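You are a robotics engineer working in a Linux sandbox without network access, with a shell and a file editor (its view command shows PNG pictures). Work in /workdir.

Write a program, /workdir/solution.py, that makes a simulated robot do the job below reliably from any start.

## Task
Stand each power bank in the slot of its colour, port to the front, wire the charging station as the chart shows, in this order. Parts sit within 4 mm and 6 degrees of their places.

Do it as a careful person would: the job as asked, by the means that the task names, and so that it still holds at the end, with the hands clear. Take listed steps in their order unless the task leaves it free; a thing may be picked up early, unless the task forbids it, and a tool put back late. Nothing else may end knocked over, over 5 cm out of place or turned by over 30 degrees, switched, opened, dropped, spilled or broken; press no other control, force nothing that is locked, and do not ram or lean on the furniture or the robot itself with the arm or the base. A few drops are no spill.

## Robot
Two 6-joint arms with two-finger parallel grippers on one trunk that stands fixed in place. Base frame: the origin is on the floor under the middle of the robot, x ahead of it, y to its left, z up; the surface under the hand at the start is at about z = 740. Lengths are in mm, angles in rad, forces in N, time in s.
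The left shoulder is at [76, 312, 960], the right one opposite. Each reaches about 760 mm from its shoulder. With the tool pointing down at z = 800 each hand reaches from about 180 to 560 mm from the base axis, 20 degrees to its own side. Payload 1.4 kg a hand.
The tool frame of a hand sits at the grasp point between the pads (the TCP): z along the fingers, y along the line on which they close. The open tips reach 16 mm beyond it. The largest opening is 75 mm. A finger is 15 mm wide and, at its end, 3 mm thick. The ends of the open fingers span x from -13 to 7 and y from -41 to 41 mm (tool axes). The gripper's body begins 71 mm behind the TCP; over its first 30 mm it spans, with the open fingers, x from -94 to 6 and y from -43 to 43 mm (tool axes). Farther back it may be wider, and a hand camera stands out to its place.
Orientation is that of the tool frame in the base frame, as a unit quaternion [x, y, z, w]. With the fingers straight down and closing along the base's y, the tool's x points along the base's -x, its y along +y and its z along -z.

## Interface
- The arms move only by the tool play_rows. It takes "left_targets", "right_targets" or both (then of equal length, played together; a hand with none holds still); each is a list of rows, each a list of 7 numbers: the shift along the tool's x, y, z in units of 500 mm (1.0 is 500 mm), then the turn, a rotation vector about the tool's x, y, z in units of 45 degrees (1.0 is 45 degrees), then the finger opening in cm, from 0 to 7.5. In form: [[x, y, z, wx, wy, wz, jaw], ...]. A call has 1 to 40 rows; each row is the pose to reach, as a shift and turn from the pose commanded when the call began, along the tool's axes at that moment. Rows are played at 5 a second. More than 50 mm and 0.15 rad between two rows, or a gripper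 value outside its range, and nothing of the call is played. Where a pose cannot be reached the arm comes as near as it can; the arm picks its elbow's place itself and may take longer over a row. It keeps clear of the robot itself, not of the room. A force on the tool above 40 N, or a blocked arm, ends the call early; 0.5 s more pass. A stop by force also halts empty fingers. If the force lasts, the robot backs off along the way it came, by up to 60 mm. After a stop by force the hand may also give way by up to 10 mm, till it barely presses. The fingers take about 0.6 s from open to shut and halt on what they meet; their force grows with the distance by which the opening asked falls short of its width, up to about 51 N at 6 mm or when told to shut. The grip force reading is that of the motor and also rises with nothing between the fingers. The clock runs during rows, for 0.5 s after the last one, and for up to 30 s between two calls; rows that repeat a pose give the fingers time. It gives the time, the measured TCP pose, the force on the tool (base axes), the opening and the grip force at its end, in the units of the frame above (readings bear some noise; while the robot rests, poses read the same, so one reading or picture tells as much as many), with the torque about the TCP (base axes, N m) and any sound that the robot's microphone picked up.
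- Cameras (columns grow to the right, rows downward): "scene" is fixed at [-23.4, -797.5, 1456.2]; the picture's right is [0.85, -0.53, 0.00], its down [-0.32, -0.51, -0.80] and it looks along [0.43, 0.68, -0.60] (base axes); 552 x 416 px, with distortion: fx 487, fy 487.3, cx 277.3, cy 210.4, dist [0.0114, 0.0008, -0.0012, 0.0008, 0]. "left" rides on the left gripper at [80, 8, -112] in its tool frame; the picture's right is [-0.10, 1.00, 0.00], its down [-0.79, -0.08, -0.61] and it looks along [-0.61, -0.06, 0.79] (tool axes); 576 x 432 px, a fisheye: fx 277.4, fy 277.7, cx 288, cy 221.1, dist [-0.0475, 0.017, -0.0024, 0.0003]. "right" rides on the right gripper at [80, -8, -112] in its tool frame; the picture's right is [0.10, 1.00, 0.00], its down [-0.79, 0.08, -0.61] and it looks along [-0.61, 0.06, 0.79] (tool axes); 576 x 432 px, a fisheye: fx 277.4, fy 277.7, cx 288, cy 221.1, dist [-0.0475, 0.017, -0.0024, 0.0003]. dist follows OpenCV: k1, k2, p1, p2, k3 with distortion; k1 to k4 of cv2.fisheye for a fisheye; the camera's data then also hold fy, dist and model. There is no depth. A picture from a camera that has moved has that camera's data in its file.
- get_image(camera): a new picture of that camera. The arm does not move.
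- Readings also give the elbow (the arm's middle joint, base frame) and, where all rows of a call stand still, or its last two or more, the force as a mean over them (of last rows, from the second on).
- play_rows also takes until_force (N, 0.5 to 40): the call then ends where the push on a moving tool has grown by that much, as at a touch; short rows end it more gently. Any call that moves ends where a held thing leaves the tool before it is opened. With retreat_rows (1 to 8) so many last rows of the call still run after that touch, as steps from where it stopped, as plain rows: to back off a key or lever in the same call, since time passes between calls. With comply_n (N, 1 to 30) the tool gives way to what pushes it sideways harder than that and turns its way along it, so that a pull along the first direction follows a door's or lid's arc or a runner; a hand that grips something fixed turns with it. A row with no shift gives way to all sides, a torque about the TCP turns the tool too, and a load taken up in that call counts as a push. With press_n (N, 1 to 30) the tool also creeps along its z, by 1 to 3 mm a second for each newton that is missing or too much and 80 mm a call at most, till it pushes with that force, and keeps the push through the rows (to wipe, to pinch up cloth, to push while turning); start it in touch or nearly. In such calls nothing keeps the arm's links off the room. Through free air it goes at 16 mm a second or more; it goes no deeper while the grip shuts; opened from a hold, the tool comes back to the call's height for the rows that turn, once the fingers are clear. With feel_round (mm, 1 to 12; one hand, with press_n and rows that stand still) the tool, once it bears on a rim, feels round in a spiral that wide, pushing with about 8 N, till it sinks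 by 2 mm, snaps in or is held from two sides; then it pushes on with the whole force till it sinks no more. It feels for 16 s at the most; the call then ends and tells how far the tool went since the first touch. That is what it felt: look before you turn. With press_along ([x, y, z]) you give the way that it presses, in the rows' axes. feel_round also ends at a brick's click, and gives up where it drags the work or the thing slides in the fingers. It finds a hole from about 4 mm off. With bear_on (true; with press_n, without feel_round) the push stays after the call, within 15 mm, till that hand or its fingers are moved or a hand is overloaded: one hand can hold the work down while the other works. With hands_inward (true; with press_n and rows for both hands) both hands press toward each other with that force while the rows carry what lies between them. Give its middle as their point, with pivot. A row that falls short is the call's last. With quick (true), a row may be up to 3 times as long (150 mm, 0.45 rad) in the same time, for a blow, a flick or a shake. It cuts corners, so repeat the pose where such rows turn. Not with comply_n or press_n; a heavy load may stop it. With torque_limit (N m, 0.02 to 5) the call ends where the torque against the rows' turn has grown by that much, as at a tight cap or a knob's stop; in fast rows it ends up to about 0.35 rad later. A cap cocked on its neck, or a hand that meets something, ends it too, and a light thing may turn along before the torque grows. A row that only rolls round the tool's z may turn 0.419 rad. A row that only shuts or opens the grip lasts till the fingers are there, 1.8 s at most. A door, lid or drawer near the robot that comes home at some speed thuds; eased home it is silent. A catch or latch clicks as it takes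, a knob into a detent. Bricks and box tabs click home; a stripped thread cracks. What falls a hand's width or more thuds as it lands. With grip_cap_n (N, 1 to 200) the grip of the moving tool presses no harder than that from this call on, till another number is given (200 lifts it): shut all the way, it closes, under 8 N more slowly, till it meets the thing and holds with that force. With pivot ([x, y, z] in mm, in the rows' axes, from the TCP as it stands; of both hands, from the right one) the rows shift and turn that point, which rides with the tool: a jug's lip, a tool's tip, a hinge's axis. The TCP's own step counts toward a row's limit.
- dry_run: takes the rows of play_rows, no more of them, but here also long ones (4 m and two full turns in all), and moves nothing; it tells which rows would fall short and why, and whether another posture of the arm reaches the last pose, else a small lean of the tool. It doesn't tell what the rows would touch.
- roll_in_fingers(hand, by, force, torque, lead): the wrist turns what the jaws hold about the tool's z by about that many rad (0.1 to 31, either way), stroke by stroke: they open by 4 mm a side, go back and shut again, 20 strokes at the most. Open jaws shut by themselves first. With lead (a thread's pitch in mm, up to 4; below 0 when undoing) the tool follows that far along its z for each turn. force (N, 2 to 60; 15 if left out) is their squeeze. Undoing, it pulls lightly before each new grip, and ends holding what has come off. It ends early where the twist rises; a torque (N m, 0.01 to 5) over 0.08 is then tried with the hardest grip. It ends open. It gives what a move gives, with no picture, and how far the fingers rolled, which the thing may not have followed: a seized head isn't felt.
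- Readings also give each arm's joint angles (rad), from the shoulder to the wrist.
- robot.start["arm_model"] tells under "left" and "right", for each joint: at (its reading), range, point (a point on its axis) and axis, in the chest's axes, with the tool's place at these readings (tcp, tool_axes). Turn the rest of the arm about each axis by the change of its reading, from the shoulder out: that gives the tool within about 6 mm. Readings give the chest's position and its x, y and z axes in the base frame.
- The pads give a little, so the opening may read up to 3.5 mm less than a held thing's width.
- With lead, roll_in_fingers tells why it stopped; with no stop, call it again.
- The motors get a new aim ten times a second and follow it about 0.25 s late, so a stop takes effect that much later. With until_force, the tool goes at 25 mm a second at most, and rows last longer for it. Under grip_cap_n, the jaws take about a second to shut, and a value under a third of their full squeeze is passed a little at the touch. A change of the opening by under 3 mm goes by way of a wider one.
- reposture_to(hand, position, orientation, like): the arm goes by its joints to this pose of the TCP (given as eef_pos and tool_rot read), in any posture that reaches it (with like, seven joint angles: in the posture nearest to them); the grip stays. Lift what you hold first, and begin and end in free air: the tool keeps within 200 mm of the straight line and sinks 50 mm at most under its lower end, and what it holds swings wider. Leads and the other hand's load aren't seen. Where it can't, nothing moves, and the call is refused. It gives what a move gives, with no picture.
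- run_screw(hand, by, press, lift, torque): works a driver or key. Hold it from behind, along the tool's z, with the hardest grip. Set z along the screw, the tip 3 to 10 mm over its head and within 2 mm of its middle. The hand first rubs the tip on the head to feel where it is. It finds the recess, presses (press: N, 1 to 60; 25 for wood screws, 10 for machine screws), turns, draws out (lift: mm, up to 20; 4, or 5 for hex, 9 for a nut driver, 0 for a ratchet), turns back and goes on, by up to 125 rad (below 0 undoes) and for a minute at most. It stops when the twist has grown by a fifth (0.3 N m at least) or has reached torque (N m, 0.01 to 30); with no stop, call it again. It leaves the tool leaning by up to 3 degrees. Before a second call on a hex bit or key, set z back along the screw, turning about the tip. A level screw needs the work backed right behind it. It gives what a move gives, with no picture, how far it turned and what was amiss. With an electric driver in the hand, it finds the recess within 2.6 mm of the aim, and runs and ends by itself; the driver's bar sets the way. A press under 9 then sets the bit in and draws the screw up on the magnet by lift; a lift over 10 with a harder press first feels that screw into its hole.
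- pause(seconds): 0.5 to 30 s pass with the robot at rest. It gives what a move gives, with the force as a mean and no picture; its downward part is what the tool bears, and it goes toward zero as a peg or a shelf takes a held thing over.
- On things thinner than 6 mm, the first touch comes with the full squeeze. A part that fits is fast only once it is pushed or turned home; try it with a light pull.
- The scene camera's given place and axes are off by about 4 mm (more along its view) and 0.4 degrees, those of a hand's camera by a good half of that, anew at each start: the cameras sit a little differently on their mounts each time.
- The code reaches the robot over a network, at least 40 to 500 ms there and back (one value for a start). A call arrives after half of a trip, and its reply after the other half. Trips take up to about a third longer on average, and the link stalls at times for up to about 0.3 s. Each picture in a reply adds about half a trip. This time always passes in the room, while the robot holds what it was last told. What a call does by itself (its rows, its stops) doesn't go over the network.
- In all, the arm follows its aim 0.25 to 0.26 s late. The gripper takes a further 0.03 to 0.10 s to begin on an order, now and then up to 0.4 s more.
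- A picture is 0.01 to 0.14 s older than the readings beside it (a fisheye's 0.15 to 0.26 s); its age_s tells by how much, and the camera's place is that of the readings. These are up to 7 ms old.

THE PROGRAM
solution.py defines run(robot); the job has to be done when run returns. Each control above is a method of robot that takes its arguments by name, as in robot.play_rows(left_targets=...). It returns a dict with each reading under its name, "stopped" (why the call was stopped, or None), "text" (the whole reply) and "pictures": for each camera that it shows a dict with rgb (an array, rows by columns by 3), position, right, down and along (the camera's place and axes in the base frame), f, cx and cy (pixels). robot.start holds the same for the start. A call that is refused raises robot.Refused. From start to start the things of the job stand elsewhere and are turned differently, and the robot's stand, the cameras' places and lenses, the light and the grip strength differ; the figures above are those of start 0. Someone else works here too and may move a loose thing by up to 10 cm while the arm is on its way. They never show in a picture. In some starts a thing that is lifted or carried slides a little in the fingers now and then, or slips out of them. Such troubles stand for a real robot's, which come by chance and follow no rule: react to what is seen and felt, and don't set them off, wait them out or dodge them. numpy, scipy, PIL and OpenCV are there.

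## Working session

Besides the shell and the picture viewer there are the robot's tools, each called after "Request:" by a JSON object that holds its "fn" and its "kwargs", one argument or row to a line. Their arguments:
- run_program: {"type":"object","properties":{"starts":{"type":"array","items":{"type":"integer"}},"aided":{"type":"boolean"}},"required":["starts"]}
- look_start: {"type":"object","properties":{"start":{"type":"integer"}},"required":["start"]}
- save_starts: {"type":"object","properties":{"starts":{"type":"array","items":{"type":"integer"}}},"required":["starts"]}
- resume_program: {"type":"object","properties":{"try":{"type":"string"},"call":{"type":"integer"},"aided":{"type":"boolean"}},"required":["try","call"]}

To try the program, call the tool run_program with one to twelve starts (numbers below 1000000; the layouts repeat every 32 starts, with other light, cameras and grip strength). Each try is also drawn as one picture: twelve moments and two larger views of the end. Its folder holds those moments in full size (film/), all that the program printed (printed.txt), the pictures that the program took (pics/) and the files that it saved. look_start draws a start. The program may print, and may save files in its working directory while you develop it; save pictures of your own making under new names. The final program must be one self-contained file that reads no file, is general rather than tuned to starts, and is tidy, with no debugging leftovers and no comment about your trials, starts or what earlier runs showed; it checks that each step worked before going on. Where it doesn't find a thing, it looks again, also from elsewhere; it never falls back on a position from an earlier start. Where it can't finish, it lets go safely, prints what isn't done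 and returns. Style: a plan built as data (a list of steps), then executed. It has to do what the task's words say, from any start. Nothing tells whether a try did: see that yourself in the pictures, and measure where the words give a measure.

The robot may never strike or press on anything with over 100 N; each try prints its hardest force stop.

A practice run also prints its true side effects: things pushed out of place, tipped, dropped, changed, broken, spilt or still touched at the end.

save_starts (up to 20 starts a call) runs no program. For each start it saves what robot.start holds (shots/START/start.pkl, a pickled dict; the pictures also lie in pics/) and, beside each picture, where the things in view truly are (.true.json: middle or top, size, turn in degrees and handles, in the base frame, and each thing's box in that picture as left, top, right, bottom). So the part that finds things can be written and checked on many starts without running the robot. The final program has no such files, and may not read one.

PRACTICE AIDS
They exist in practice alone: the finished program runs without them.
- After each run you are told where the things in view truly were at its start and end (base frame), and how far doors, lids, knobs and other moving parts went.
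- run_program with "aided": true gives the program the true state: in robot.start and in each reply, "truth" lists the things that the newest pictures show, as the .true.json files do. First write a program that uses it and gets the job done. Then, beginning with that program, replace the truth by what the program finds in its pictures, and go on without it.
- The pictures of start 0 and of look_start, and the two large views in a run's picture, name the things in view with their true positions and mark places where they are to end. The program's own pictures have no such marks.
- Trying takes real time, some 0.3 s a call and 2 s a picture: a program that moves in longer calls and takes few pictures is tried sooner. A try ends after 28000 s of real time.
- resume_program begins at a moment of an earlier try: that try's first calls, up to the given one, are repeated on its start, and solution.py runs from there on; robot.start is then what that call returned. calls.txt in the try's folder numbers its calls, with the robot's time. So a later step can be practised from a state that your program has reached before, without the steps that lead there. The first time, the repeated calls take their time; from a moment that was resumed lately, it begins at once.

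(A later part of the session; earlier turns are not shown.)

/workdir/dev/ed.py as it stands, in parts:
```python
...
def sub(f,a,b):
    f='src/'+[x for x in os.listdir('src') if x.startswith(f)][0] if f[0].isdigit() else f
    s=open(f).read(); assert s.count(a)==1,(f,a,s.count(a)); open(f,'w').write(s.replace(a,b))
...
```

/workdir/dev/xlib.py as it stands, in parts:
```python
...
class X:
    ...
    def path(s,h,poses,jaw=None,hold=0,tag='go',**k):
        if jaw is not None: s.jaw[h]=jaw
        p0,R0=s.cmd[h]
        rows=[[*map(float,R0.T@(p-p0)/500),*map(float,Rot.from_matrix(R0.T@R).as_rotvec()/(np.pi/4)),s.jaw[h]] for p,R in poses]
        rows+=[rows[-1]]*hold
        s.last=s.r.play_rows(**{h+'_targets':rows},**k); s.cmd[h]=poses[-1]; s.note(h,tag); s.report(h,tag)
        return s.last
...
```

```bash
cd /workdir && cat src/90_skills.py src/99_plan.py
```

```text
# ---------------------------------------------------------------- standing banks and pushing plugs home

NOSE_DOWN = 5 * DEG             # a bank that is tilted so clears the lip of its slot
PLUG_PLAY = {"large": (1.0, 0.85), "small": (1.0, 0.8), "round": (0.65, 0.65)}      # in the port: across, up
AIMS = grid(np.arange(-4, 4.1, 0.25), np.arange(-5, 5.1, 0.25))                     # round the mouth: across, up
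TOUCH_SAG = np.array([0.0, 1.0])        # a plug that presses on a face reads so much too low
LARGEST_GAP = 1.7


class Worker(Handler):
    """Stands banks in their slots, pushes plugs into ports, and checks both."""

    inspected = False

    # ---- banks

    def stand(self, bank):
        """Stands a bank in its slot: between the walls, back to the end, then down."""
        arm = self.fetch([bank])

        def tool_at(*place):
            return self.slot(bank) @ pose(place, ry(-NOSE_DOWN)) @ inv(arm.hold)

        def height():
            return apply(inv(self.slot(bank)), apply(arm.tool, arm.hold[:3, 3]))[2]

        self.go(arm, tool_at(-6, 0, 42))
        self.see_held(arm, self.look(arm))
        for across in (0, 0, 1.5, -1.5, 0, 3, -3, 1, -1):
            arm.stroke(tool_at(-6, across, 26), -UP, 16, 11)
            if height() < 21:
                break
        else:
            raise Trouble(f"the {bank} doesn't go into its slot")
        for back in (3, 5, 7):
            arm.slide(tool_at(back, 0, 15), 3, free=False, rest=1)
            arm.slide(tool_at(back - 1, 0, 0), 3, free=False)
            if height() < 7:
                break
        self.release(arm, lifted(arm.tool, 45))
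        if not self.check_bank(arm, bank):
            raise Trouble(f"the {bank} doesn't stand right")

    def check_bank(self, arm, bank):
        """Checks by its port that a bank is down in its slot, the right way round."""
        for yaw in (0, 20, -20):
            port = apply(self.slot(bank), BANK_PORT)
            self.go(arm, viewpoint(port, heading(self.station) + yaw * DEG, 35 * DEG, 215), jaw=WIDE_OPEN)
            if self.see_port(self.look(arm), bank):
                bank.placed = True
                return True
        bank.placed = bank.port_seen = False
        return False

    def see_port(self, view, bank):
        """Tells if a bank's port is where it belongs, and measures how far to the side it is."""
        plainness, across, up = spot_port(view, bank.ink, self.slot(bank)) or (0, 0, 0)
        seen = plainness > 1.5 * PLAIN_PORT and abs(across) < 3.5 and abs(up) < 4
        if seen:
            bank.pose = self.slot(bank) @ pose((0, across, 0))
        return seen

    # ---- plugs

    def connect(self, plugs):
        """Pushes one of these plugs home in its port."""
        arm = self.fetch(plugs)
        self.push_in(arm)
        self.leave_plug(arm)

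    def leave_plug(self, arm):
        plug = arm.held
        plug.placed = True
        try:
            self.release(arm, shifted(lifted(arm.tool, 32), -16 * self.station[:3, 0]))
        finally:
            plug.pose = self.home(plug)

    def tip_place(self, arm):
        """Where the tip of the held plug is, from the mouth of its port: in, across and up."""
        plug = arm.held
        tip = apply(arm.tool @ arm.hold, [plug.size[0] / 2 + PLUGS[plug.kind][1][0], 0, 0])
        return apply(inv(self.mouth(plug.port)), tip)

    def push_in(self, arm):
        """Feels for the port with light touches, and pushes the held plug home."""
        plug = arm.held
        tip = PLUGS[plug.kind][1][0]

        def tool_at(depth, across=0.0, up=0.0, dip=0):
            tool, mouth = self.tool_at_home(arm, plug, arm.hold, 1.5), self.mouth(plug.port)
            if tool is None:
                raise Trouble(f"the {plug} has slid in the fingers")
            return mouth @ pose((depth, across, up), ry(dip * DEG)) @ pose((-tip, 0, 0)) @ inv(mouth) @ tool

        room, balls = self.room(), self.balls(arm)
        starts = [(depth, 0, 10, dip) for dip in (22, 12, 0) for depth in (-90, -75, -60)]
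        start = next((one for one in starts if arm.joints_for(tool_at(*one), DEG) is not None
                      and room.clearance(tool_at(*one), balls) > 8), (-45, 0, 10, 0))
        chance = (1 + ((AIMS / [0.8, 1.2]) ** 2).sum(1) / 4) ** -3.0
        nearness = np.exp(-0.5 * ((AIMS[:, None] - AIMS) ** 2).sum(2) / 0.9 ** 2)
        self.carry(arm, tool_at(*start))
        for _ in range(3):
            self.see_held(arm, self.look(arm))
            arm.slide(tool_at(-22), 9, rest=3)
            self.look(arm)
            drift = np.zeros(2)
            self.link.heard("snap")
            for touches in range(6):
                aim, axes = AIMS[(nearness @ chance).argmax()], self.mouth(plug.port)[:3, :3]
                arm.stroke(tool_at(0, *(aim - drift)), axes[:, 0], 18, 5)
                depth = self.tip_place(arm)[0]
                if depth < -7:
                    break
                if not touches:         # the face tells how far off the plug is along the camera's line of sight
                    arm.hold = inv(arm.tool) @ shifted(arm.tool @ arm.hold, axes @ [-1, 0, 0.35] * (depth + 0.4))
                touch = self.tip_place(arm)[1:] + TOUCH_SAG
                if self.drive_home(arm):
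                    return
                drift += 0.3 * (touch - aim)
                chance *= 1 - 0.85 * np.exp(-(((AIMS - touch) / PLUG_PLAY[plug.kind]) ** 2).sum(1) ** 2)
            arm.slide(tool_at(-20), 5, rest=0, free=False)
            arm.slide(tool_at(*start), rest=3)
        raise Trouble(f"the {plug} doesn't find its port")

    def drive_home(self, arm):
        """Shoves a plug that has met something, and harder if it has entered. Tells if it snapped home."""
        mouth = self.mouth(arm.held.port)
        for force in (20, 26, 32):
            if self.link.heard("snap"):
                return True
            if force > 20 and self.tip_place(arm)[0] < 1.5:
                return False
            arm.shove(force * mouth[:3, 0], mouth[:3, 3])
        return self.link.heard("snap")

    def see_gap(self, view, plug):
        """How far a plug stands out of its port; None if that doesn't show, and infinity if it is gone."""
        seat, shape = self.home(plug), plug_ends(plug.kind, plug.ink, False)
        pixels = view.pixels(apply(seat, grid([-12, -10, -8], [-2, 0, 2], [0])))
        if not view.picture.shows(pixels).all():
            return None
        if view.picture.nearest(view.masks[plug.ink], pixels).mean() < 0.3:
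            return np.inf
        fit = max((view.fit(shape, seat @ pose((-gap, 0, 0)), spread((3, 1, 0.4), (3, 1, 2)), (4, 3, 2, 2))
                   for gap in (0, 4, 8)), key=lambda one: min(one.share, 0.8))
        return -offset(seat, fit.pose)[0] if fit.share > 0.65 else None

    def press_home(self, plug):
        """Takes hold of a plug that has crept out of its port, and pushes it back in."""
        grip = plug_grips(*plug.size)[0]
        for arm in self.nearest_arms(plug.pose[:3, 3]):
            if all(arm.joints_for(T, DEG) is not None for T in (plug.pose @ grip.tool, hover(plug.pose @ grip.tool))):
                self.go(arm, hover(plug.pose @ grip.tool), jaw=grip.opening)
                self.look(arm)
                tool = plug.pose @ grip.tool
                arm.stroke(tool, unit(tool[:3, 3] - hover(tool)[:3, 3]), 30, 0)
                arm.grip(0, 1)
                arm.held, arm.hold = plug, inv(arm.tool) @ plug.pose
                self.link.heard("snap")
                self.drive_home(arm)
                self.leave_plug(arm)
                return

    def check_plugs(self):
        """Looks at each plug that was pushed home, and sees to those that aren't. Tells if all were."""
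        plugs = [thing for thing in self.standing() if not thing.is_bank]
        view, sound = None, True
        for plug in sorted(plugs, key=lambda one: -self.port_y(one.port)):
            y, gap = self.port_y(plug.port), None
            if view is not None and abs(self.local(view.camera[:3, 3])[1] - y) < 70:
                gap = self.see_gap(view, plug)
            for aside, yaw in ((-35, 0), (0, 30), (0, -30)):
                if gap is None or gap > LARGEST_GAP:
                    view = self.look_at(apply(self.station, (-26, y + aside, PORT_HEIGHT)), 200, yaw, plugs, True)
                    gap = gap if view is None else self.see_gap(view, plug)
            if gap == np.inf:
                plug.placed = False
                self.lose(plug, apply(self.home(plug), (-60, 0, 0)))
            elif gap is None or gap > LARGEST_GAP:
                plug.pose = self.home(plug) @ pose((-(gap or 0), 0, 0))
                self.press_home(plug)
            sound &= gap is not None and gap <= LARGEST_GAP
        return sound

    # ---- after trouble

    def recover(self):
        """Leaves the hands empty and clear of the table."""
        for arm in self.arms.values():
            thing = arm.held
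            if thing is not None:
                with contextlib.suppress(Trouble):
                    arm.grip(0, 2)
            if thing is not None and arm.opening > thing.size.min() - 4:
                try:
                    away = 45 * UP if thing.is_bank else -30 * self.station[:3, 0]
                    if self.room().clearance(arm.tool, self.balls(arm)) < 10:
                        arm.slide(shifted(arm.tool, away), 6, free=False)
                    thing.pose = arm.tool @ arm.hold
                    self.set_down(arm)
                except Trouble as trouble:
                    print(f"The {thing} is let go where it is: {trouble}.")
            if arm.held is not None:
                thing.placed = False
                self.lose(thing, arm.tool[:3, 3])
                if not thing.is_bank:
                    self.tangled.add(thing.ink)
                arm.held = None
                with contextlib.suppress(Trouble):
                    arm.grip(arm.opening + 15, 1)


# ---------------------------------------------------------------- the job

@dataclass
class Survey:
    """Find the station, the chart and the loose things."""

    def is_done(self, worker):
        return worker.surveyed

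    def do(self, worker):
        worker.survey()


@dataclass
class Stand:
    """Stand the bank of this colour in its slot."""
    ink: str

    def is_done(self, worker):
        return worker.banks[self.ink].placed

    def do(self, worker):
        worker.stand(worker.banks[self.ink])


@dataclass
class Wire:
    """Push both plugs of the lead of this colour home. Its ends are (kind of plug, port)."""
    ink: str
    ends: list

    def is_done(self, worker):
        return all(plug.placed for plug in worker.leads[self.ink])

    def do(self, worker):
        lead = worker.leads[self.ink]
        free = [(kind, port) for kind, port in self.ends if not any(p.placed and p.port == port for p in lead)]
        loose = [plug for plug in lead if not plug.placed]
        for plug in loose:
            plug.port = next(port for kind, port in free if kind == plug.kind)
        worker.connect(sorted(loose, key=lambda plug: plug.port != free[0][1]))


@dataclass
class Inspect:
    """See that all plugs are still fully home; push back or wire again those that aren't."""
    wiring: list

    def is_done(self, worker):
        return worker.inspected

    def do(self, worker):
        worker.inspected = worker.check_plugs()
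        if not all([carry_out(worker, step) for step in self.wiring]) or not worker.inspected:
            raise Trouble("not all plugs were home")


# A lead's first end is that for the farther port, so that the other trails to the side of its own.
WIRING = [Wire("red", [("large", "hub 1"), ("small", "red bank")]),
          Wire("green", [("small", "green bank"), ("large", "hub 2")]),
          Wire("blue", [("large", "hub 3"), ("small", "blue bank")]),
          Wire("yellow", [("large", "hub DOCK"), ("small", "dock")]),
          Wire("dark", [("round", "hub IN"), ("round", "supply")])]
PLAN = [Survey(), Stand("blue"), Stand("red"), Stand("green"), *WIRING, Inspect(WIRING)]
TRIES = 6


def carry_out(worker, step):
    """Works at a step till it is done, or has gone wrong too often. Tells if it is done."""
    troubles = 0
    while not step.is_done(worker) and troubles < TRIES:
        try:
            step.do(worker)
        except Trouble as trouble:
            print(f"Trouble: {trouble}.")
            troubles += 1
            worker.recover()
    return step.is_done(worker)


def run(robot):
    worker = Worker(robot)
    for step in PLAN:
        if not carry_out(worker, step):
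            break
    worker.park()
    for thing in worker.things():
        if not thing.placed:
            print(f"Not done: the {thing} is not in its place.")
    if not worker.inspected:
        print("Not done: the plugs weren't all seen to be fully home.")
```

```bash
cd /workdir && sed -n 290,345p src/80_job.py && sed -n 1,75p src/85_hands.py && cat dev/rec.py dev/ed.py dev/lg.sh dev/reach5.py build.sh
```

```text
            alike = [thing for thing in things if thing.kind == kind and thing not in seen]
            if not alike or (np.abs(place[:2] - TABLE_TOP.mean(0)) > np.ptp(TABLE_TOP, axis=0) / 2 + 10).any():
                continue
            thing = min(alike, key=lambda one: 25 if one.pose is None else apart(one.pose, fit.pose))
            if distance < farthest and (farthest == np.inf or thing.pose is None or distance < thing.range):
                thing.pose = self.facing(view, thing, levelled(thing, fit.pose, view.camera[:3, 3]))
                thing.range = distance
                seen.append(thing)
        return seen

    def facing(self, view, thing, T):
        """Turns a bank's fitted pose round if the port is at its other end."""
        if not thing.is_bank:
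            return T
        before = self.station if thing.pose is None else thing.pose
        both = sorted([T, T @ HALF_TURN], key=lambda one: -one[:3, 0] @ before[:3, 0])
        thing.port_seen &= bool(apart(T, before) < 25 and both[0][:3, 0] @ before[:3, 0] > 0.8)
        for one in both:
            port = spot_port(view, thing.ink, one)
            if port is not None and not 0.5 * PLAIN_PORT < port[0] < 1.5 * PLAIN_PORT:
                thing.port_seen = True
                return one if port[0] > PLAIN_PORT else one @ HALF_TURN
        return both[0]

    def find(self, wanted, turn=0):
        """Looks closely at a bank or at loose plugs of a lead; searches the table if they aren't there.

        Returns those of the wanted things that it saw.
        """
        first = wanted[0]
        things = wanted if first.is_bank else [plug for plug in self.leads[first.ink] if not plug.placed]
        things = wanted + [thing for thing in things if thing not in wanted]
        known = [self.place_of(thing) for thing in things if self.place_of(thing) is not None]
        if not first.is_bank and self.partner(first).placed:
            known.append(self.partner(first).pose[:3, 3] * [1, 1, 0] + TABLE * UP - 90 * self.station[:3, 0])
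        spots = sorted(apply(self.station, np.c_[SEARCH_SPOTS, np.zeros(len(SEARCH_SPOTS))]),
                       key=lambda spot: np.linalg.norm(spot - (known + [self.station[:3, 3]])[0]))
        looks = [(place, 230 if first.pose is not None else 280, turn) for place in known[:1]]
        looks += [(place, 300, turn + 40) for place in known] + [(spot, 300, yaw) for yaw in (turn, -50) for spot in spots]
        for place, distance, yaw in looks:
            view = self.look_at(place, distance, yaw, things)
            seen = [] if view is None else self.spot(view, things)
            if seen and not any(thing in wanted and thing.range < 330 for thing in seen):
                nearer = min(seen, key=lambda thing: thing not in wanted)
                view = self.look_at(nearer.pose[:3, 3], 230 if nearer in wanted else 300, turn - 30, things)
                seen = seen if view is None else self.spot(view, things)
            if any(thing in wanted for thing in seen):
                return [thing for thing in seen if thing in wanted]
        raise Trouble(f"the {first} wasn't found")


# ---------------------------------------------------------------- taking up, carrying and setting down

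HOVER = 45.0
REGRIP = 6.0                    # what a grip costs more if the thing must be set down again
HOOKS = [65, 45, 28]            # how far behind a plug its cable may be hooked
OPEN_LINE = -110.0              # at this x, before the station, a hand has the most room
SLACK_SPAN = 140.0              # between ports as near as this a lead has the slack for a loop
HANGING = 345.0                 # a lead hangs clear of the table from a plug that is held so high
LAYING = [(0, 295), (70, 275), (140, 230), (195, 165), (230, 95), (245, 50)]        # distance gone, height
RESTING_PLACES = grid(np.arange(-170, 200, 22), np.arange(-520, 521, 22), np.arange(-180, 180, 15) * DEG)


def hover(tool):
    return shifted(tool, HOVER * unit(UP - tool[:3, 2]))


def behind_cable(plug, axes, hook, step):
    """The tool's pose with the shut fingers on the table, so that this step takes them into a plug's cable."""
    frame, size = upright(plug)
    bottom = apply(frame, (0, 0, -size[2] / 2)) - hook * rz(heading(frame))[:, 0]
    across = abs(unit(step) @ rz(heading(frame))[:, 1])
    return fingers_on(bottom - 16 / across * unit(step), axes, 0)


def tool_yaw(tool):
    return np.arctan2(-tool[0, 1], tool[1, 1])


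class Handler(Workplace):
    """Gets a bank or a plug into a hand, held so that it can go home."""

    def __init__(self, robot):
        super().__init__(robot)
        self.tangled = set()            # the inks of leads that have fallen

    # ---- which grips lead home

    def tool_at_home(self, arm, thing, hold, leeway=0.0):
        """The tool's pose with the thing at home (a plug: either way up), if the hand can be there."""
        home = self.home(thing)
        for T in (home, home @ pose(axes=rx(np.pi)))[:1 if thing.is_bank else 2]:
            tool = T @ inv(hold)
            start = lifted(tool, 45) if thing.is_bank else shifted(tool, -45 * T[:3, 0])
            lean = np.arctan2(tool[:3, 2] @ home[:3, 0], -tool[2, 2]) / DEG
            along = apply(inv(home) @ tool, FINGERTIP)[0]
            fits = -20 < lean < 45 if thing.is_bank else \
                abs(lean - 33) < 9 + 3 * leeway and -13 < along < 4 + leeway + min(lean - 33, 4) / 2
            if fits and abs(tool[2, 1]) < 0.1 \
                    and all(arm.joints_for(one, (2 - leeway) * DEG) is not None for one in (tool, start)):
                return tool
        return None

    def turn_home(self, thing, T):
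        """How far a thing at T must turn to go home. A plug must not put a loop into a lead that has no slack."""
        local = inv(self.station) @ T
        if thing.is_bank or not self.partner(thing).placed:
            return -heading(local)
        anchor = self.port_y(self.partner(thing).port)
        span = self.port_y(thing.port) - anchor
        if abs(span) < SLACK_SPAN:
            return -heading(local)
        chord = np.arctan2(local[1, 3] - anchor, local[0, 3] + 20) % (2 * np.pi)
        likeliest = chord + (-50 if thing.kind == "small" else 50) * DEG         # by the bend that a lead keeps
        return 2 * np.pi * (span < 0) - likeliest - wrap(heading(local) - likeliest)

    def choose_grip(self, thing, T=None, most=np.inf):
        """The best (cost, arm, grip) for a thing, if it lay at T."""
        T = thing.pose if T is None else T
        frame, size = upright(thing, T)
        room, best = self.room(thing), (most, None, None)
        if not thing.is_bank and self.partner(thing).pose is not None:
            room.add(self.partner(thing).pose, self.partner(thing).shape.boxes[:1] + [[3], [-3]])
        unwound = abs(self.turn_home(thing, T)) <= np.pi
        for rank, arm in enumerate(self.nearest_arms((frame[:3, 3] + self.home(thing)[:3, 3]) / 2)):
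            for grip in (bank_grips if thing.is_bank else plug_grips)(*size):


# ======== DEV recorder
import pickle as _pk, time as _tm, traceback as _tb, os as _os
np.set_printoptions(precision=2,suppress=True,linewidth=200)
_S={'n':0,'t':0,'log':None,'truth':None}
def log(*a):
    if _S['log']: print(f"{_S['n']:4d} {_S['t']:5.0f}",*a,file=_S['log'],flush=True)
class _Rec:
    def __init__(s,robot):
        s._r=robot; s.start=robot.start; s.Refused=robot.Refused; s.n=0; s.f=open('rec.pkl','wb'); s._w(('start',{},robot.start))
    def _w(s,x):
        n,k,r=x
        if isinstance(r,dict) and r.get('pictures'):
            r=dict(r); r['pictures']={c:{**p,'rgb':cv2.imencode('.png',np.asarray(p['rgb']))[1]} for c,p in r['pictures'].items()}
        _pk.dump((n,k,r),s.f); s.f.flush()
    def __getattr__(s,name):
        def call(**k):
            s.n+=1; _S['n']=s.n
            try: r=getattr(s._r,name)(**k)
            except s.Refused as e:
                s._w((name,k,'refused: '+str(e))); log('REFUSED',name,e); raise
            s._w((name,k,r)); _note(name,r)
            return r
        return call
def _note(name,r):
    _S['t']=r.get('time',_S['t'])
    if name=='get_image': _S['truth']=r.get('truth')
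    if r.get('stopped'): log('STOPPED',r['stopped'])
    if r.get('heard'): log('HEARD',r['heard'])
    if name!='dry_run':
        for l in r.get('text','').split('\n'):
            if 'short' in l: log('SHORT',l[:250])
def show(T): return 'None' if T is None else f'{T[:3,3].round(1)} h{heading(T)/DEG:.1f} p{-np.arcsin(np.clip(T[2,0],-1,1))/DEG:.1f} r{np.arctan2(T[2,1],T[2,2])/DEG:.1f}'
def showtool(T): return f'{apply(T,FINGERTIP).round(1)} yaw{np.arctan2(-T[0,1],T[1,1])/DEG:.0f} lean{np.arctan2(-T[2,0],-T[2,2])*-1/DEG:.0f} roll{np.arcsin(T[2,1])/DEG:.0f}'
def tru(t):
    T=[x for x in _S['truth'] or [] if ('bank' if t.is_bank else 'plug') in x['name']]
    if not T or t.pose is None: return ''
    x=min(T,key=lambda x:np.linalg.norm(x['centre']-t.pose[:3,3]))
    if np.linalg.norm(x['centre']-t.pose[:3,3])>45: return '| no truth'
    return f"| true {x['name'][:5]} {x['centre']} h{(x['yaw']+270)%360-180:.0f} tilt{x['tilt']} z{x['foot_top_z']}"
def _wrap(cls,name,before=None,after=None):
    f=getattr(cls,name,None)
    if f is None: return
    def g(s,*a,**k):
        try:
            if before: before(s,*a,**k)
        except Exception as e: log('LOGERR',name,repr(e))
        try: r=f(s,*a,**k)
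        except Trouble as e:
            if not getattr(e,'said',0): log('TROUBLE in',name,':',e); e.said=1
            raise
        try:
            if after: after(s,r,*a,**k)
        except Exception as e: log('LOGERR',name,repr(e))
        return r
    setattr(cls,name,g)
_D=np.array([1,1,1,1/DEG,1/DEG,1/DEG])
def _fit(s,r,*a,**k): _S['fit']=r
def _lf(): return f"fit {_S['fit'].share:.2f}/{_S['fit'].found:.0f}"
_fs=fit_shape
def fit_shape(*a,**k):
    r=_fs(*a,**k); _S['fit']=r; return r
_wrap(Worker,'__init__',after=lambda s,r,*a:_S.update(w=s))
_wrap(Arm,'stroke',after=lambda s,r,*a:s.held and not s.held.is_bank and _S.update(raw=_S['w'].tip_place(s).round(1)))
def _look(s,v,arm):
    _pk.dump((_S['n'],dict(camera=v.camera,tool=arm.tool,W=s.station,opening=arm.opening,hold=arm.hold if arm.held else None,held=arm.held and (arm.held.kind,arm.held.ink,arm.held.port),hand=arm.hand,clear=np.packbits(v.picture.clear),st=v.station is not None)),_S['views']); _S['views'].flush()
_wrap(Worker,'look',after=_look)
def L(s,T): return show(inv(s.station)@T) if T is not None else 'None'
_wrap(Worker,'survey',after=lambda s,r:[log('station',show(s.station),'chart',show(s.chart))]+[log('  ',t,L(s,t.pose),round(t.range) if t.pose is not None else '',t.port_seen or '') for t in s.things()])
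_wrap(Worker,'sight_station',after=lambda s,r,arm,v:_S.update(st=r))
_wrap(Worker,'stand',lambda s,b:log('=== stand',b)); _wrap(Worker,'connect',lambda s,p:log('=== connect',p[0],p[0].port))
_wrap(Worker,'look_from',after=lambda s,r,poses,p,*a,**k:log('look',s.local(p).round()[:2],s.active.hand if r else 'NO VIEW','st',_S.get('st')))
_wrap(Worker,'look_for_port',after=lambda s,r,b:log('look_for_port',b.port_seen,L(s,b.pose),tru(b)))
_wrap(Worker,'find',after=lambda s,r,*a,**k:[log('found',t,L(s,t.pose),round(t.range),'turn',round(s.turn_home(t,t.pose)/DEG),tru(t)) for t in r])
_wrap(Worker,'see_again',after=lambda s,r,v,t:log('see_again',r,L(s,t.pose),_lf(),'st',_S.get('st'),tru(t)))
_wrap(Worker,'close_on',lambda s,arm,t,g:log('close_on',arm.hand,t,showtool(upright(t)[0]@g.tool),'open',round(g.opening),'cost',round(g.cost,1)),lambda s,r,arm,t,*a:log('holding',arm.opening,'hold',show(inv(pose(FINGERTIP,tool_axes(0,0)))@arm.hold)))
_wrap(Arm,'stroke',after=lambda s,r,goal,way,*a:log('  stroke miss',(apply(s.tool,FINGERTIP)-apply(goal,FINGERTIP)).round(1),'F',s.reading('contact_force')))
_wrap(Arm,'rub',after=lambda s,r,goal,*a:log('  rub miss',(apply(s.tool,FINGERTIP)-apply(goal,FINGERTIP)).round(1),'F',s.reading('contact_force')))
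_wrap(Arm,'grip',after=lambda s,r,jaw,*a:jaw==0 and log('  shut',s.opening))
_wrap(Worker,'see_held',lambda s,arm,v:_S.update(hold=arm.hold),lambda s,r,arm,v:log('see_held',r,_lf(),'change',(offset(_S['hold'],arm.hold)*_D).round(1),'open',arm.opening,'st',_S.get('st')))
_wrap(Worker,'resting_place',after=lambda s,r,arm:log('rest',arm.held,L(s,r@arm.hold),showtool(r)))
_wrap(Worker,'way_to_rake',after=lambda s,r,p,h:log('rake',p,r[0].hand,showtool(pose(axes=r[1])),'hook',r[2],'step',r[3].round()))
_wrap(Worker,'lay',lambda s,arm,tool,side:log('lay',side))
_wrap(Worker,'lose',lambda s,t,p:log('lose',t,s.local(p).round()[:2]))
_wrap(Worker,'release',lambda s,arm,*a:log('release',arm.held,L(s,arm.tool@arm.hold)))
_wrap(Worker,'see_port',after=lambda s,r,v,b:log('see_port',b,r,np.array(spot_port(v,b.ink,s.slot(b)) or ()),'st',_S.get('st'),tru(b)))
_wrap(Worker,'see_gap',after=lambda s,r,v,p:log('see_gap',p.port,r and round(r,1),'st',_S.get('st')))
_wrap(Worker,'drive_home',lambda s,arm:log('  TOUCH',arm.held.kind,arm.held.port,_S.get('raw'),s.tip_place(arm)[2].round(1)),lambda s,r,arm:log('  AFTER',r,s.tip_place(arm)))
for _n in('take','fetch','push_in','move','rake','set_down'): _wrap(Worker,_n)
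_wrap(Worker,'press_home',lambda s,p:log('press_home',p))
_wrap(Worker,'recover',lambda s:log('recover'))
_run=run
def run(robot):
    t=_tm.process_time(); _S['log']=open('log.txt','w'); _S['views']=open('views.pkl','wb')
    try: _run(_Rec(robot))
    except Exception: print(_tb.format_exc()[-700:]); log(_tb.format_exc())
    log('cpu',round(_tm.process_time()-t))
def restore(robot,cls=None):
    d=_pk.load(open('/workdir/v/snap.pkl','rb')); robot.start={**d['last'],**robot.start}; w=Worker(robot); T=w.things()
    w.bearings.state,w.bearings.covariance=d['b']; w.station_known=w.surveyed=True; w.active=w.arms.get(d['active']); w.bare=d['bare']; w.chart=d['chart']; w.tangled=d['tangled']; w.last_places={T[i]:p for i,p in d['last_places'].items()}
    for t,x in zip(T,d['things']): t.__dict__.update(x)
    for h,x in d['arms'].items(): w.arms[h].__dict__.update(x); w.arms[h].held=None if x['held'] is None else T[x['held']]
    return w
def sound(r): return [l for l in r['text'].split('\n') if not l.startswith(('left_','right_','chest','time','left joints','right joints'))]
import os,re; os.chdir('/workdir')
def sub(f,a,b):
    f='src/'+[x for x in os.listdir('src') if x.startswith(f)][0] if f[0].isdigit() else f
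    s=open(f).read(); assert s.count(a)==1,(f,a,s.count(a)); open(f,'w').write(s.replace(a,b))
def func(f,name,new):
    """replace a function or method (with decorators) by new text"""
    f='src/'+[x for x in os.listdir('src') if x.startswith(f)][0]
    L=open(f).read().split('\n'); i=[k for k,l in enumerate(L) if re.match(rf'\s*def {name}\(',l)]; assert len(i)==1,(name,i); i=i[0]
    ind=len(L[i])-len(L[i].lstrip()); j=i+1
    while j<len(L) and (not L[j].strip() or len(L[j])-len(L[j].lstrip())>ind): j+=1
    while not L[j-1].strip(): j-=1
    while L[i-1].strip().startswith('@'): i-=1
    new=new.strip('\n').split('\n') if new.strip() else []
    if not new:
        while j<len(L) and not L[j].strip() and j<len(L)-2: j+=1
    open(f,'w').write('\n'.join(L[:i]+new+L[j:]))
#!/bin/bash
# lg.sh RUN START from to
f=$(ls -d /workdir/runs/$(printf %03d $1)_start$2)/log.txt
awk -v a=${3:-0} -v b=${4:-99999} '$1+0>=a && $1+0<=b' $f | sed -E 's/ +/ /g; s/ p-?0\.0 r-?0\.0//; s/\[ /[/g; s/ st True//; s/\.0([],])/\1/g; s/ tilt(0|90) z\[740, 7[0-9]+\]//' | cut -c1-${5:-170}
from reach4 import *
OTHER={'red':'red bank','green':'hub 2','blue':'blue bank','yellow':'dock','black':'hub IN'}
for s,w,n,p,Ps,both in cases(range(32)):
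    o=w.partner(p); o.port=OTHER[n]
    if n=='black': p.pose,o.pose=both
    else: p.pose,o.pose=both[::-1] if p.kind=='small' else both
    c=[w.choose_grip(x)[0] for x in(p,o)]
    if c[0]>8 and not(n=='black' and c[1]<8):
        t=time.time(); x=min((p,o),key=lambda x:x.pose[0,3]); r=''
        if min(c)==np.inf:
            try: a,ax,h,st=w.way_to_rake(x,m.HOOKS); r=(a.hand,h,st.round(),'lean',round(np.arccos(-ax[2,2])/DEG),'roll',round(np.arcsin(ax[2,1])/DEG),round(time.time()-t,1))
            except m.Trouble as e: r=('NO WAY',round(time.time()-t,1))
        print(s,n,np.round(c),w.local(x.pose[:3,3])[:2],round(m.heading(m.inv(w.station)@x.pose)/DEG),'d',round(m.apart(p.pose,o.pose)),*r)
#!/bin/bash
# build.sh            -> final solution.py
# build.sh dev [x.py] -> with recorder (and an experiment that replaces run)
cd /workdir
if [ "$1" = dev ]; then shift; cat src/*.py "$@" dev/rec.py > solution.py; else cat src/*.py > solution.py; fi
python3 -m py_compile solution.py && rm -rf __pycache__
```

```bash
cd /workdir && cat dev/reach4.py && ls shots/23 shots/23/pics
```

```text
from reach2 import *
PORT={'red':('large','hub 1'),'green':('small','green bank'),'blue':('large','hub 3'),'yellow':('large','hub DOCK'),'black':('round','hub IN')}
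def cases(S):
  for s in S:
    w,th=setup(s)
    for b in w.banks.values(): b.placed=True
    for n,(kind,port) in PORT.items():
        try: Ps,bot=plugs(th,n)
        except IndexError: continue
        Ps=sorted(Ps,key=lambda T:(m.inv(Ps[0])@T)[1,3])
        p=[p for p in w.leads['dark' if n=='black' else n] if p.kind==kind][0]; p.port=port
        yield s,w,n,p,(Ps if n=='black' else Ps[1:] if kind=='small' else Ps[:1]),Ps
if __name__=='__main__':
  for s,w,n,p,Ps,_ in cases(range(32)):
    res=[]
    for T in Ps: p.pose=T; res.append((w.choose_grip(p),T))
    (c,arm,g),T=min(res,key=lambda r:r[0][0])
    if c>5:
        sh=m.SHOULDERS['left' if T[1,3]>0 else 'right']; d=T[:2,3]-sh[:2]
        print(s,n,'cost',round(c,1),'r',round(np.linalg.norm(d)),'h-az',round((m.heading(T)-np.arctan2(d[1],d[0]))/DEG),'st',w.local(T[:3,3])[:2],'h',round(m.heading(m.inv(w.station)@T)/DEG),'chart',w.chart[:2,3])
shots/23:
pics
start.pkl

shots/23/pics:
000_left.json
000_left.png
000_left.true.json
000_right.json
000_right.png
000_right.true.json
000_scene.json
000_scene.png
000_scene.true.json
```

View /workdir/shots/23/pics/000_scene.png

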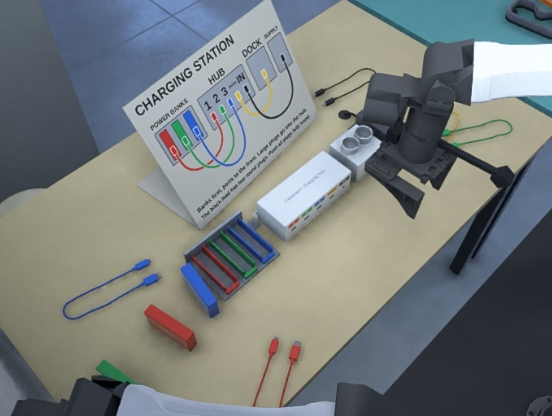

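```bash
cd /workdir && python3 - <<'E'
import sys; sys.path.insert(0,'dev')
from ed import *
sub('85',"HOOKS = [65, 45, 28]            #","HOOKS = [65, 45, 90, 28, 110]   #")
E
./build.sh dev && cd dev && time python3 reach5.py
```

```text
2 yellow [12.  1.] [ -59. -233.] 112 d 40
3 blue [ 8. 10.] [163. 301.] -120 d 40
4 blue [inf inf] [129. 274.] -106 d 40 left 65 [-134.   42.    0.] lean 35 roll 0 0.0
4 black [inf inf] [ 183. -283.] 65 d 40 right 90 [-125.   63.    0.] lean 35 roll 34 0.2
5 blue [inf inf] [ 26. 195.] -129 d 40 NO WAY 5.9
6 blue [14. inf] [148. 216.] -87 d 40
7 blue [inf inf] [229. 281.] -84 d 40 left 65 [-139.  -17.    0.] lean 45 roll 0 0.0
10 blue [inf inf] [250. 276.] -86 d 39 left 65 [-139.  -12.    0.] lean 45 roll 0 0.0
12 yellow [inf  6.] [ -47. -310.] 126 d 41
13 blue [inf inf] [195. 325.] -80 d 40 left 65 [-138.  -24.    0.] lean 45 roll 0 0.0
13 black [inf inf] [ 219. -322.] 103 d 40 right 65 [-136.  -31.    0.] lean 45 roll -30 0.0
14 yellow [inf  2.] [ -52. -269.] 114 d 40
16 blue [inf inf] [156. 294.] -86 d 40 left 65 [-140.   -7.    0.] lean 45 roll 0 0.0
16 yellow [inf  3.] [ -41. -241.] 95 d 40
16 black [inf inf] [ 227. -301.] 87 d 40 right 65 [-140.   10.    0.] lean 45 roll 0 0.0
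18 yellow [11.  2.] [ -59. -298.] 115 d 40
18 black [inf inf] [ 189. -312.] 94 d 39 right 65 [-139.  -14.    0.] lean 45 roll 0 0.0
19 yellow [inf inf] [ -15. -276.] 77 d 41 right 65 [-91.  24.   0.] lean 20 roll 0 0.0
19 black [inf inf] [ 228. -355.] 82 d 41 right 65 [-138.   24.    0.] lean 45 roll 0 0.0
20 black [inf inf] [ 199. -326.] 116 d 40 right 65 [-127.  -60.    0.] lean 45 roll 0 0.0
21 blue [11. inf] [192. 276.] -89 d 40
23 black [inf inf] [ 218. -271.] 81 d 39 right 110 [-138.   21.    0.] lean 35 roll 34 0.3
25 blue [11.  3.] [134. 271.] -62 d 40
25 black [inf  8.] [ 140. -381.] 124 d 41
27 green [inf  0.] [  -6. -237.] 102 d 159
28 blue [inf inf] [238. 218.] -117 d 40 left 28 [-125.   64.    0.] lean 35 roll -34 0.2
29 green [9. 0.] [ -37. -393.] -10 d 158
29 black [inf inf] [ 182. -380.] 82 d 40 right 65 [-139.   17.    0.] lean 45 roll 0 0.0
30 blue [inf inf] [213. 304.] -90 d 40 left 65 [-140.    2.    0.] lean 45 roll -30 0.0
real	0m21.625s
user	0m21.746s
sys	0m0.068s
```

Request:
{"fn": "run_program", "kwargs": {
  "starts": [13,16],
  "aided": true
}}

```text
start 13: the program ran to its end; ended at 972 s after 432 calls; force stops 0; side effects: none; picture: runs/018_start13/film.png
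truly, at the start (base frame, mm): power bank middle [531.0, 464.0, 768.0], turned -78.0 degrees; power bank middle [574.0, 592.0, 768.0], turned -139.0 degrees; power bank middle [404.0, 249.0, 768.0], turned 88.0 degrees; red lead middle [371.0, 427.0, 742.0]; large plug middle [375.0, 327.0, 744.0], turned -166.0 degrees; small plug middle [414.0, 338.0, 744.0], turned -166.0 degrees; green lead middle [391.0, -322.0, 742.0]; large plug middle [468.0, -259.0, 744.0], turned -39.0 degrees; small plug middle [436.0, -234.0, 744.0], turned -39.0 degrees; blue lead middle [707.0, 474.0, 742.0]; large plug middle [704.0, 375.0, 744.0], turned -170.0 degrees; small plug middle [743.0, 383.0, 744.0], turned -170.0 degrees; yellow lead middle [542.0, -374.0, 742.0]; large plug middle [565.0, -278.0, 744.0], turned -2.0 degrees; small plug middle [525.0, -277.0, 744.0], turned -2.0 degrees; black lead middle [764.0, -362.0, 742.0]
truly, at the end (base frame, mm): power bank middle [560.0, 308.0, 774.0], turned -89.0 degrees; power bank middle [561.0, 260.0, 774.0], turned -90.0 degrees; power bank middle [560.0, 212.0, 774.0], turned -90.0 degrees; red lead middle [411.0, 219.0, 757.0]; large plug middle [497.0, 136.0, 772.0], turned -90.0 degrees; small plug middle [496.0, 308.0, 774.0], turned -89.0 degrees; green lead middle [410.0, 181.0, 757.0]; large plug middle [497.0, 98.0, 772.0], turned -90.0 degrees; small plug middle [497.0, 260.0, 774.0], turned -90.0 degrees; blue lead middle [408.0, 133.0, 756.0]; large plug middle [497.0, 60.0, 772.0], turned -90.0 degrees; small plug middle [496.0, 212.0, 774.0], turned -89.0 degrees; yellow lead middle [465.0, -53.0, 753.0]; large plug middle [497.0, 22.0, 772.0], turned -90.0 degrees; small plug middle [496.0, -105.0,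 772.0], turned -90.0 degrees; black lead middle [414.0, -105.0, 754.0]
Trouble: stopped in row 8 (left hand): the held thing left the tool; the commanded pose is now the measured one.
Trouble: the blue large plug wasn't found.
Trouble: the fingers don't get round the blue small plug.

start 16: the program ran to its end; ended at 782 s after 307 calls; force stops 0; side effects: none; picture: runs/018_start16/film.png
truly, at the start (base frame, mm): power bank middle [544.0, 492.0, 768.0], turned -84.0 degrees; power bank middle [536.0, 602.0, 768.0], turned 112.0 degrees; power bank middle [534.0, 422.0, 768.0], turned -82.0 degrees; red lead middle [421.0, 519.0, 742.0]; large plug middle [376.0, 430.0, 744.0], turned 165.0 degrees; small plug middle [415.0, 421.0, 744.0], turned 165.0 degrees; green lead middle [345.0, -251.0, 742.0]; large plug middle [418.0, -184.0, 744.0], turned -36.0 degrees; small plug middle [384.0, -161.0, 744.0], turned -36.0 degrees; blue lead middle [681.0, 505.0, 742.0]; large plug middle [667.0, 407.0, 744.0], turned -177.0 degrees; small plug middle [707.0, 410.0, 744.0], turned -177.0 degrees; yellow lead middle [488.0, -218.0, 742.0]; large plug middle [501.0, -120.0, 744.0], turned 4.0 degrees; small plug middle [461.0, -124.0, 744.0], turned 4.0 degrees; black lead middle [740.0, -288.0, 742.0]
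truly, at the end (base frame, mm): power bank middle [561.0, 358.0, 774.0], turned -89.0 degrees; power bank middle [561.0, 310.0, 774.0], turned -90.0 degrees; power bank middle [560.0, 262.0, 774.0], turned -90.0 degrees; red lead middle [411.0, 270.0, 756.0]; large plug middle [497.0, 186.0, 772.0], turned -90.0 degrees; small plug middle [497.0, 357.0, 774.0], turned -89.0 degrees; green lead middle [410.0, 230.0, 756.0]; large plug middle [497.0, 148.0, 772.0], turned -90.0 degrees; small plug middle [497.0, 310.0, 773.0], turned -90.0 degrees; blue lead middle [409.0, 181.0, 755.0]; large plug middle [497.0, 110.0, 772.0], turned -90.0 degrees; small plug middle [496.0, 261.0, 773.0], turned -90.0 degrees; yellow lead middle [418.0, 8.0, 756.0]; large plug middle [497.0, 72.0, 772.0], turned -90.0 degrees; small plug middle [496.0, -55.0, 772.0], turned -90.0 degrees; black lead middle [427.0, -70.0, 758.0]
```

```bash
cd /workdir && cp solution.py v/sol018.py && dev/lg.sh 18 13 | grep -E "===|TROUBLE|STOPPED|HEARD|rest |rake|rub|TOUCH|AFTER|see_held|lay|see_gap|press_home|found|recover|cpu"
```

```text
 15 32 === stand blue bank
 17 38 found blue bank [-104.9 189.6 27.7] h-2.0 231 turn 2 | true power [404, 249, 768] h178
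 24 50 rest blue bank [-126. 96. 28.] h45.0 [391.6 153.4 774.6] yaw-136 lean-15 roll-0
 26 56 see_held True fit 0.89/42 change [0.2 0.1 0.9 -0. 0.9 -0. ] open 21.7
 34 72 found blue bank [-130.7 100.9 27.6] h44.3 302 turn -44 | true power [379, 160, 768] h44
 41 86 see_held True fit 0.82/41 change [-0.7 0.1 0.1 -0.1 -0. 0.1] open 21.7
 51 105 === stand red bank
 53 111 found red bank [36.7 407.1 27.6] h12.4 241 turn -12 | true power [531, 464, 768] h12
 61 128 STOPPED stopped in row 8 (left hand): the held thing left the tool; the commanded pose is now the measured one
 63 129 TROUBLE in move : stopped in row 8 (left hand): the held thing left the tool; the commanded pose is now the measured one
 63 129 recover
 65 132 === stand red bank
 67 134 found red bank [22.1 402.5 27.7] h14.8 261 turn -15 | true power [531, 462, 768] h15
 76 151 see_held True fit 0.60/28 change [-1.6 -0.2 0.4 0. 0.8 0.2] open 21.7
 86 170 === stand green bank
 88 175 found green bank [70.9 534.1 27.7] h-48.4 239 turn 48 | true power [574, 592, 768] h-49
 95 192 see_held True fit 0.98/49 change [-0.3 0.1 -0.1 -0.2 0.3 -0. ] open 21.7
 105 210 === connect red large plug hub 1
 107 213 found red small plug [-96.2 277.8 4.2] h-76.1 282 turn 76 | true small [414, 338, 744] h-76
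 107 213 found red large plug [-134.9 267.8 4.2] h-75.0 267 turn 75 | true large [375, 327, 744] h-76
 114 229 see_held True fit 1.00/16 change [1. -0. 0.3 0. -0.5 -0. ] open 14.8
 117 236 TOUCH large hub 1 [0.7 -1.8 -1. ] -0.6
 118 239 AFTER False [-0.7 -2.64 -0.91]
 119 242 TOUCH large hub 1 [-0.1 -1.1 -1.1] -1.1
 120 245 HEARD snap
 120 245 AFTER True [8.42 -0.32 -0.82]
 123 249 === connect red small plug red bank
 125 252 found red small plug [-85.8 248.3 4.2] h56.1 283 turn -56 | true small [423, 307, 744] h56
 132 267 see_held True fit 0.99/16 change [1.4 0. 0.3 -0. 0.1 0. ] open 11.8
 135 273 TOUCH small red bank [-0.2 0.3 -0.6] -0.5
 136 276 HEARD snap
 136 276 AFTER True [5.29 -0.64 1.74]
 139 281 === connect green small plug green bank
 142 288 found green small plug [-72.5 -293.5 4.2] h50.8 228 turn -51 | true small [436, -234, 744] h51
 142 288 found green large plug [-41.2 -318.7 4.2] h50.7 243 turn -51 | true large [468, -259, 744] h51
 147 298 rest green small plug [-126. 140. 4.5] h15.0 [391.7 198.8 744.8] yaw14 lean-33 roll0
 155 323 found green small plug [-122.6 145.2 4.1] h34.2 232 turn -34 | true small [386, 205, 745] h34 tilt87 z[740, 751]
 155 323 found green large plug [-105. -71. 4.1] h-46.4 297 turn 46 | true large [405, -11, 744] h-46
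 162 336 see_held True fit 1.00/16 change [3.1 -0. 0.6 0. 2. -0. ] open 11.8
 165 343 TOUCH small green bank [1. 0. -1.5] -1.0
 166 346 HEARD snap
 166 346 AFTER True [5.23 0.67 1.98]
 169 350 === connect green large plug hub 2
 171 354 found green large plug [-125.8 -2.1 4.2] h-77.5 264 turn 77 | true large [384, 58, 744] h-77
 178 369 see_held True fit 1.00/16 change [2.8 -0. 0.7 0. 0.2 -0. ] open 14.8
 181 376 TOUCH large hub 2 [0.5 0.1 -0.9] -0.5
 183 382 HEARD snap
 183 382 AFTER True [7.8 0.03 -0.67]
 186 386 === connect blue large plug hub 3
 188 392 found blue large plug [198.1 313.8 4.2] h-79.7 234 turn 80 | true large [704, 375, 744] h-80
 188 392 found blue small plug [238.6 320.2 4.2] h-74.3 273 turn 74 | true small [743, 383, 744] h-80
 188 392 rake blue large plug left [11.3 1.1 -11.3] yaw6 lean-45 roll0 hook 65 step [-138. -22. 0.]
 192 403 rub miss [6.3 -0.2 2.6] F [5.5, 1.5, 0.3]
 197 412 found blue small plug [232.8 322.7 4.1] h-43.8 234 turn 44 | true small [737, 383, 744] h-45
 197 412 rake blue small plug left [10.7 -3.7 -11.3] yaw-95 lean-10 roll44 hook 45 step [-139. -12. 0.]
 201 425 rub miss [5. 0.5 3. ] F [5.8, 0.9, -1.8]
 263 561 TROUBLE in find : the blue large plug wasn't found
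 263 561 recover
 263 561 === connect blue large plug hub 3
 272 577 found blue large plug [76.5 305. 3.6] h-87.0 195 turn 87 | true small [587, 358, 744] h-88
 284 606 found blue small plug [77.4 303.4 3.6] h-85.4 196 turn 85 | true small [587, 358, 744] h-88
 290 625 TROUBLE in close_on : the fingers don't get round the blue small plug
 290 625 recover
 290 625 === connect blue large plug hub 3
 300 643 found blue large plug [77.2 304.9 3.6] h-87.3 196 turn 87 | true small [588, 357, 744] h-89
 307 660 lay 1
 311 678 see_held True fit 0.96/15 change [4. 0. 1.1 -0. -1.2 0. ] open 14.7
 314 684 TOUCH large hub 3 [-1.1 1.1 -4.1] -4.4
 315 688 AFTER False [-0.48 0.67 -4.66]
 316 690 TOUCH large hub 3 [-0.3 0.6 -3.6] -3.6
 317 694 AFTER False [-1.01 0.18 -3.53]
 318 697 TOUCH large hub 3 [0.3 1. -0.3] -0.3
 320 704 HEARD snap
 320 704 AFTER True [9.47 2.62 1.82]
 323 708 === connect blue small plug blue bank
 325 712 found blue small plug [-133.8 232.9 3.6] h70.4 276 turn -70 | true small [375, 291, 744] h70
 332 727 see_held True fit 1.00/16 change [0.8 0. 0.2 -0. -0.2 0. ] open 11.8
 335 733 TOUCH small blue bank [0.4 -1.8 -1.5] -1.2
 336 736 HEARD snap
 336 736 AFTER True [5.3 -1.98 1.33]
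 339 740 === connect yellow large plug hub DOCK
 342 750 found yellow small plug [16. -335.6 3.6] h88.3 216 turn -88 | true small [525, -277, 744] h88
 342 750 found yellow large plug [56.3 -337. 3.6] h88.8 230 turn -89 | true large [565, -278, 744] h88
 347 761 lay -1
 351 779 see_held True fit 1.00/16 change [0.2 0. 0.1 -0. -0.6 0. ] open 14.8
 354 786 TOUCH large hub DOCK [1.9 0.4 -0.8] -0.0
 355 789 HEARD snap
 355 789 AFTER True [8.2 -0.63 -0.37]
 358 793 === connect yellow small plug dock
 360 797 found yellow small plug [-130.9 -322. 3.5] h-88.2 275 turn 88 | true small [378, -260, 744] h-88
 367 815 see_held True fit 1.00/16 change [1.1 -0. 0.3 0. -1.1 -0. ] open 11.8
 370 821 TOUCH small dock [1.5 -1.3 -2. ] -1.3
 371 825 HEARD snap
 371 825 AFTER True [7. 0.81 -1.15]
 374 829 === connect black round plug hub IN
 376 834 found black round plug [250.3 -322.8 4.6] h99.7 229 turn -100 | true round [762, -262, 745] h103
 376 834 found black round plug [211.9 -331. 4.6] h99.6 198 turn -100 | no truth
 376 834 rake black round plug right [11.3 0.3 -11.3] yaw37 lean-35 roll-30 hook 65 step [-138. -21. 0.]
 380 847 rub miss [5.1 4.3 2.1] F [5.3, 0.3, -2.1]
 383 852 found black round plug [102.2 -341.5 4.5] h104.4 205 turn -104 | no truth
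 383 852 found black round plug [242.3 -331.3 4.5] h59.0 284 turn -59 | no truth
 388 863 lay -1
 393 884 see_held True fit 1.00/16 change [4. 0. 0.9 -0. 0.7 0. ] open 9.8
 396 891 TOUCH round hub IN [2.3 -1.4 -0.9] 0.1
 397 894 HEARD snap
 397 894 AFTER True [8.32 -0.09 0.42]
 400 898 === connect black round plug supply
 402 902 found black round plug [-151.9 -299.1 4.4] h-86.3 268 turn 86 | no truth
 409 918 see_held True fit 0.84/13 change [1. 0. 0.3 -0. -1.1 0. ] open 9.9
 412 924 TOUCH round supply [3.5 0.8 0.1] 1.5
 413 928 AFTER False [-0.23 -0.05 1.58]
 414 930 TOUCH round supply [-0.2 -0.2 -0.5] -0.5
 415 934 HEARD snap
 415 934 AFTER True [8.57 0.32 -0.56]
 421 946 see_gap red bank 1.8
 423 949 see_gap red bank 0.1
 423 949 see_gap green bank 0.8
 423 949 see_gap blue bank 0.5
 425 952 see_gap hub 1 -0.3
 425 952 see_gap hub 2 -0.3
 425 952 see_gap hub 3 -0.4
 427 956 see_gap hub DOCK -0.3
 427 956 see_gap hub IN -0.5
 430 965 see_gap dock -0.6
 430 965 see_gap supply -0.6
 432 972 cpu 25
```

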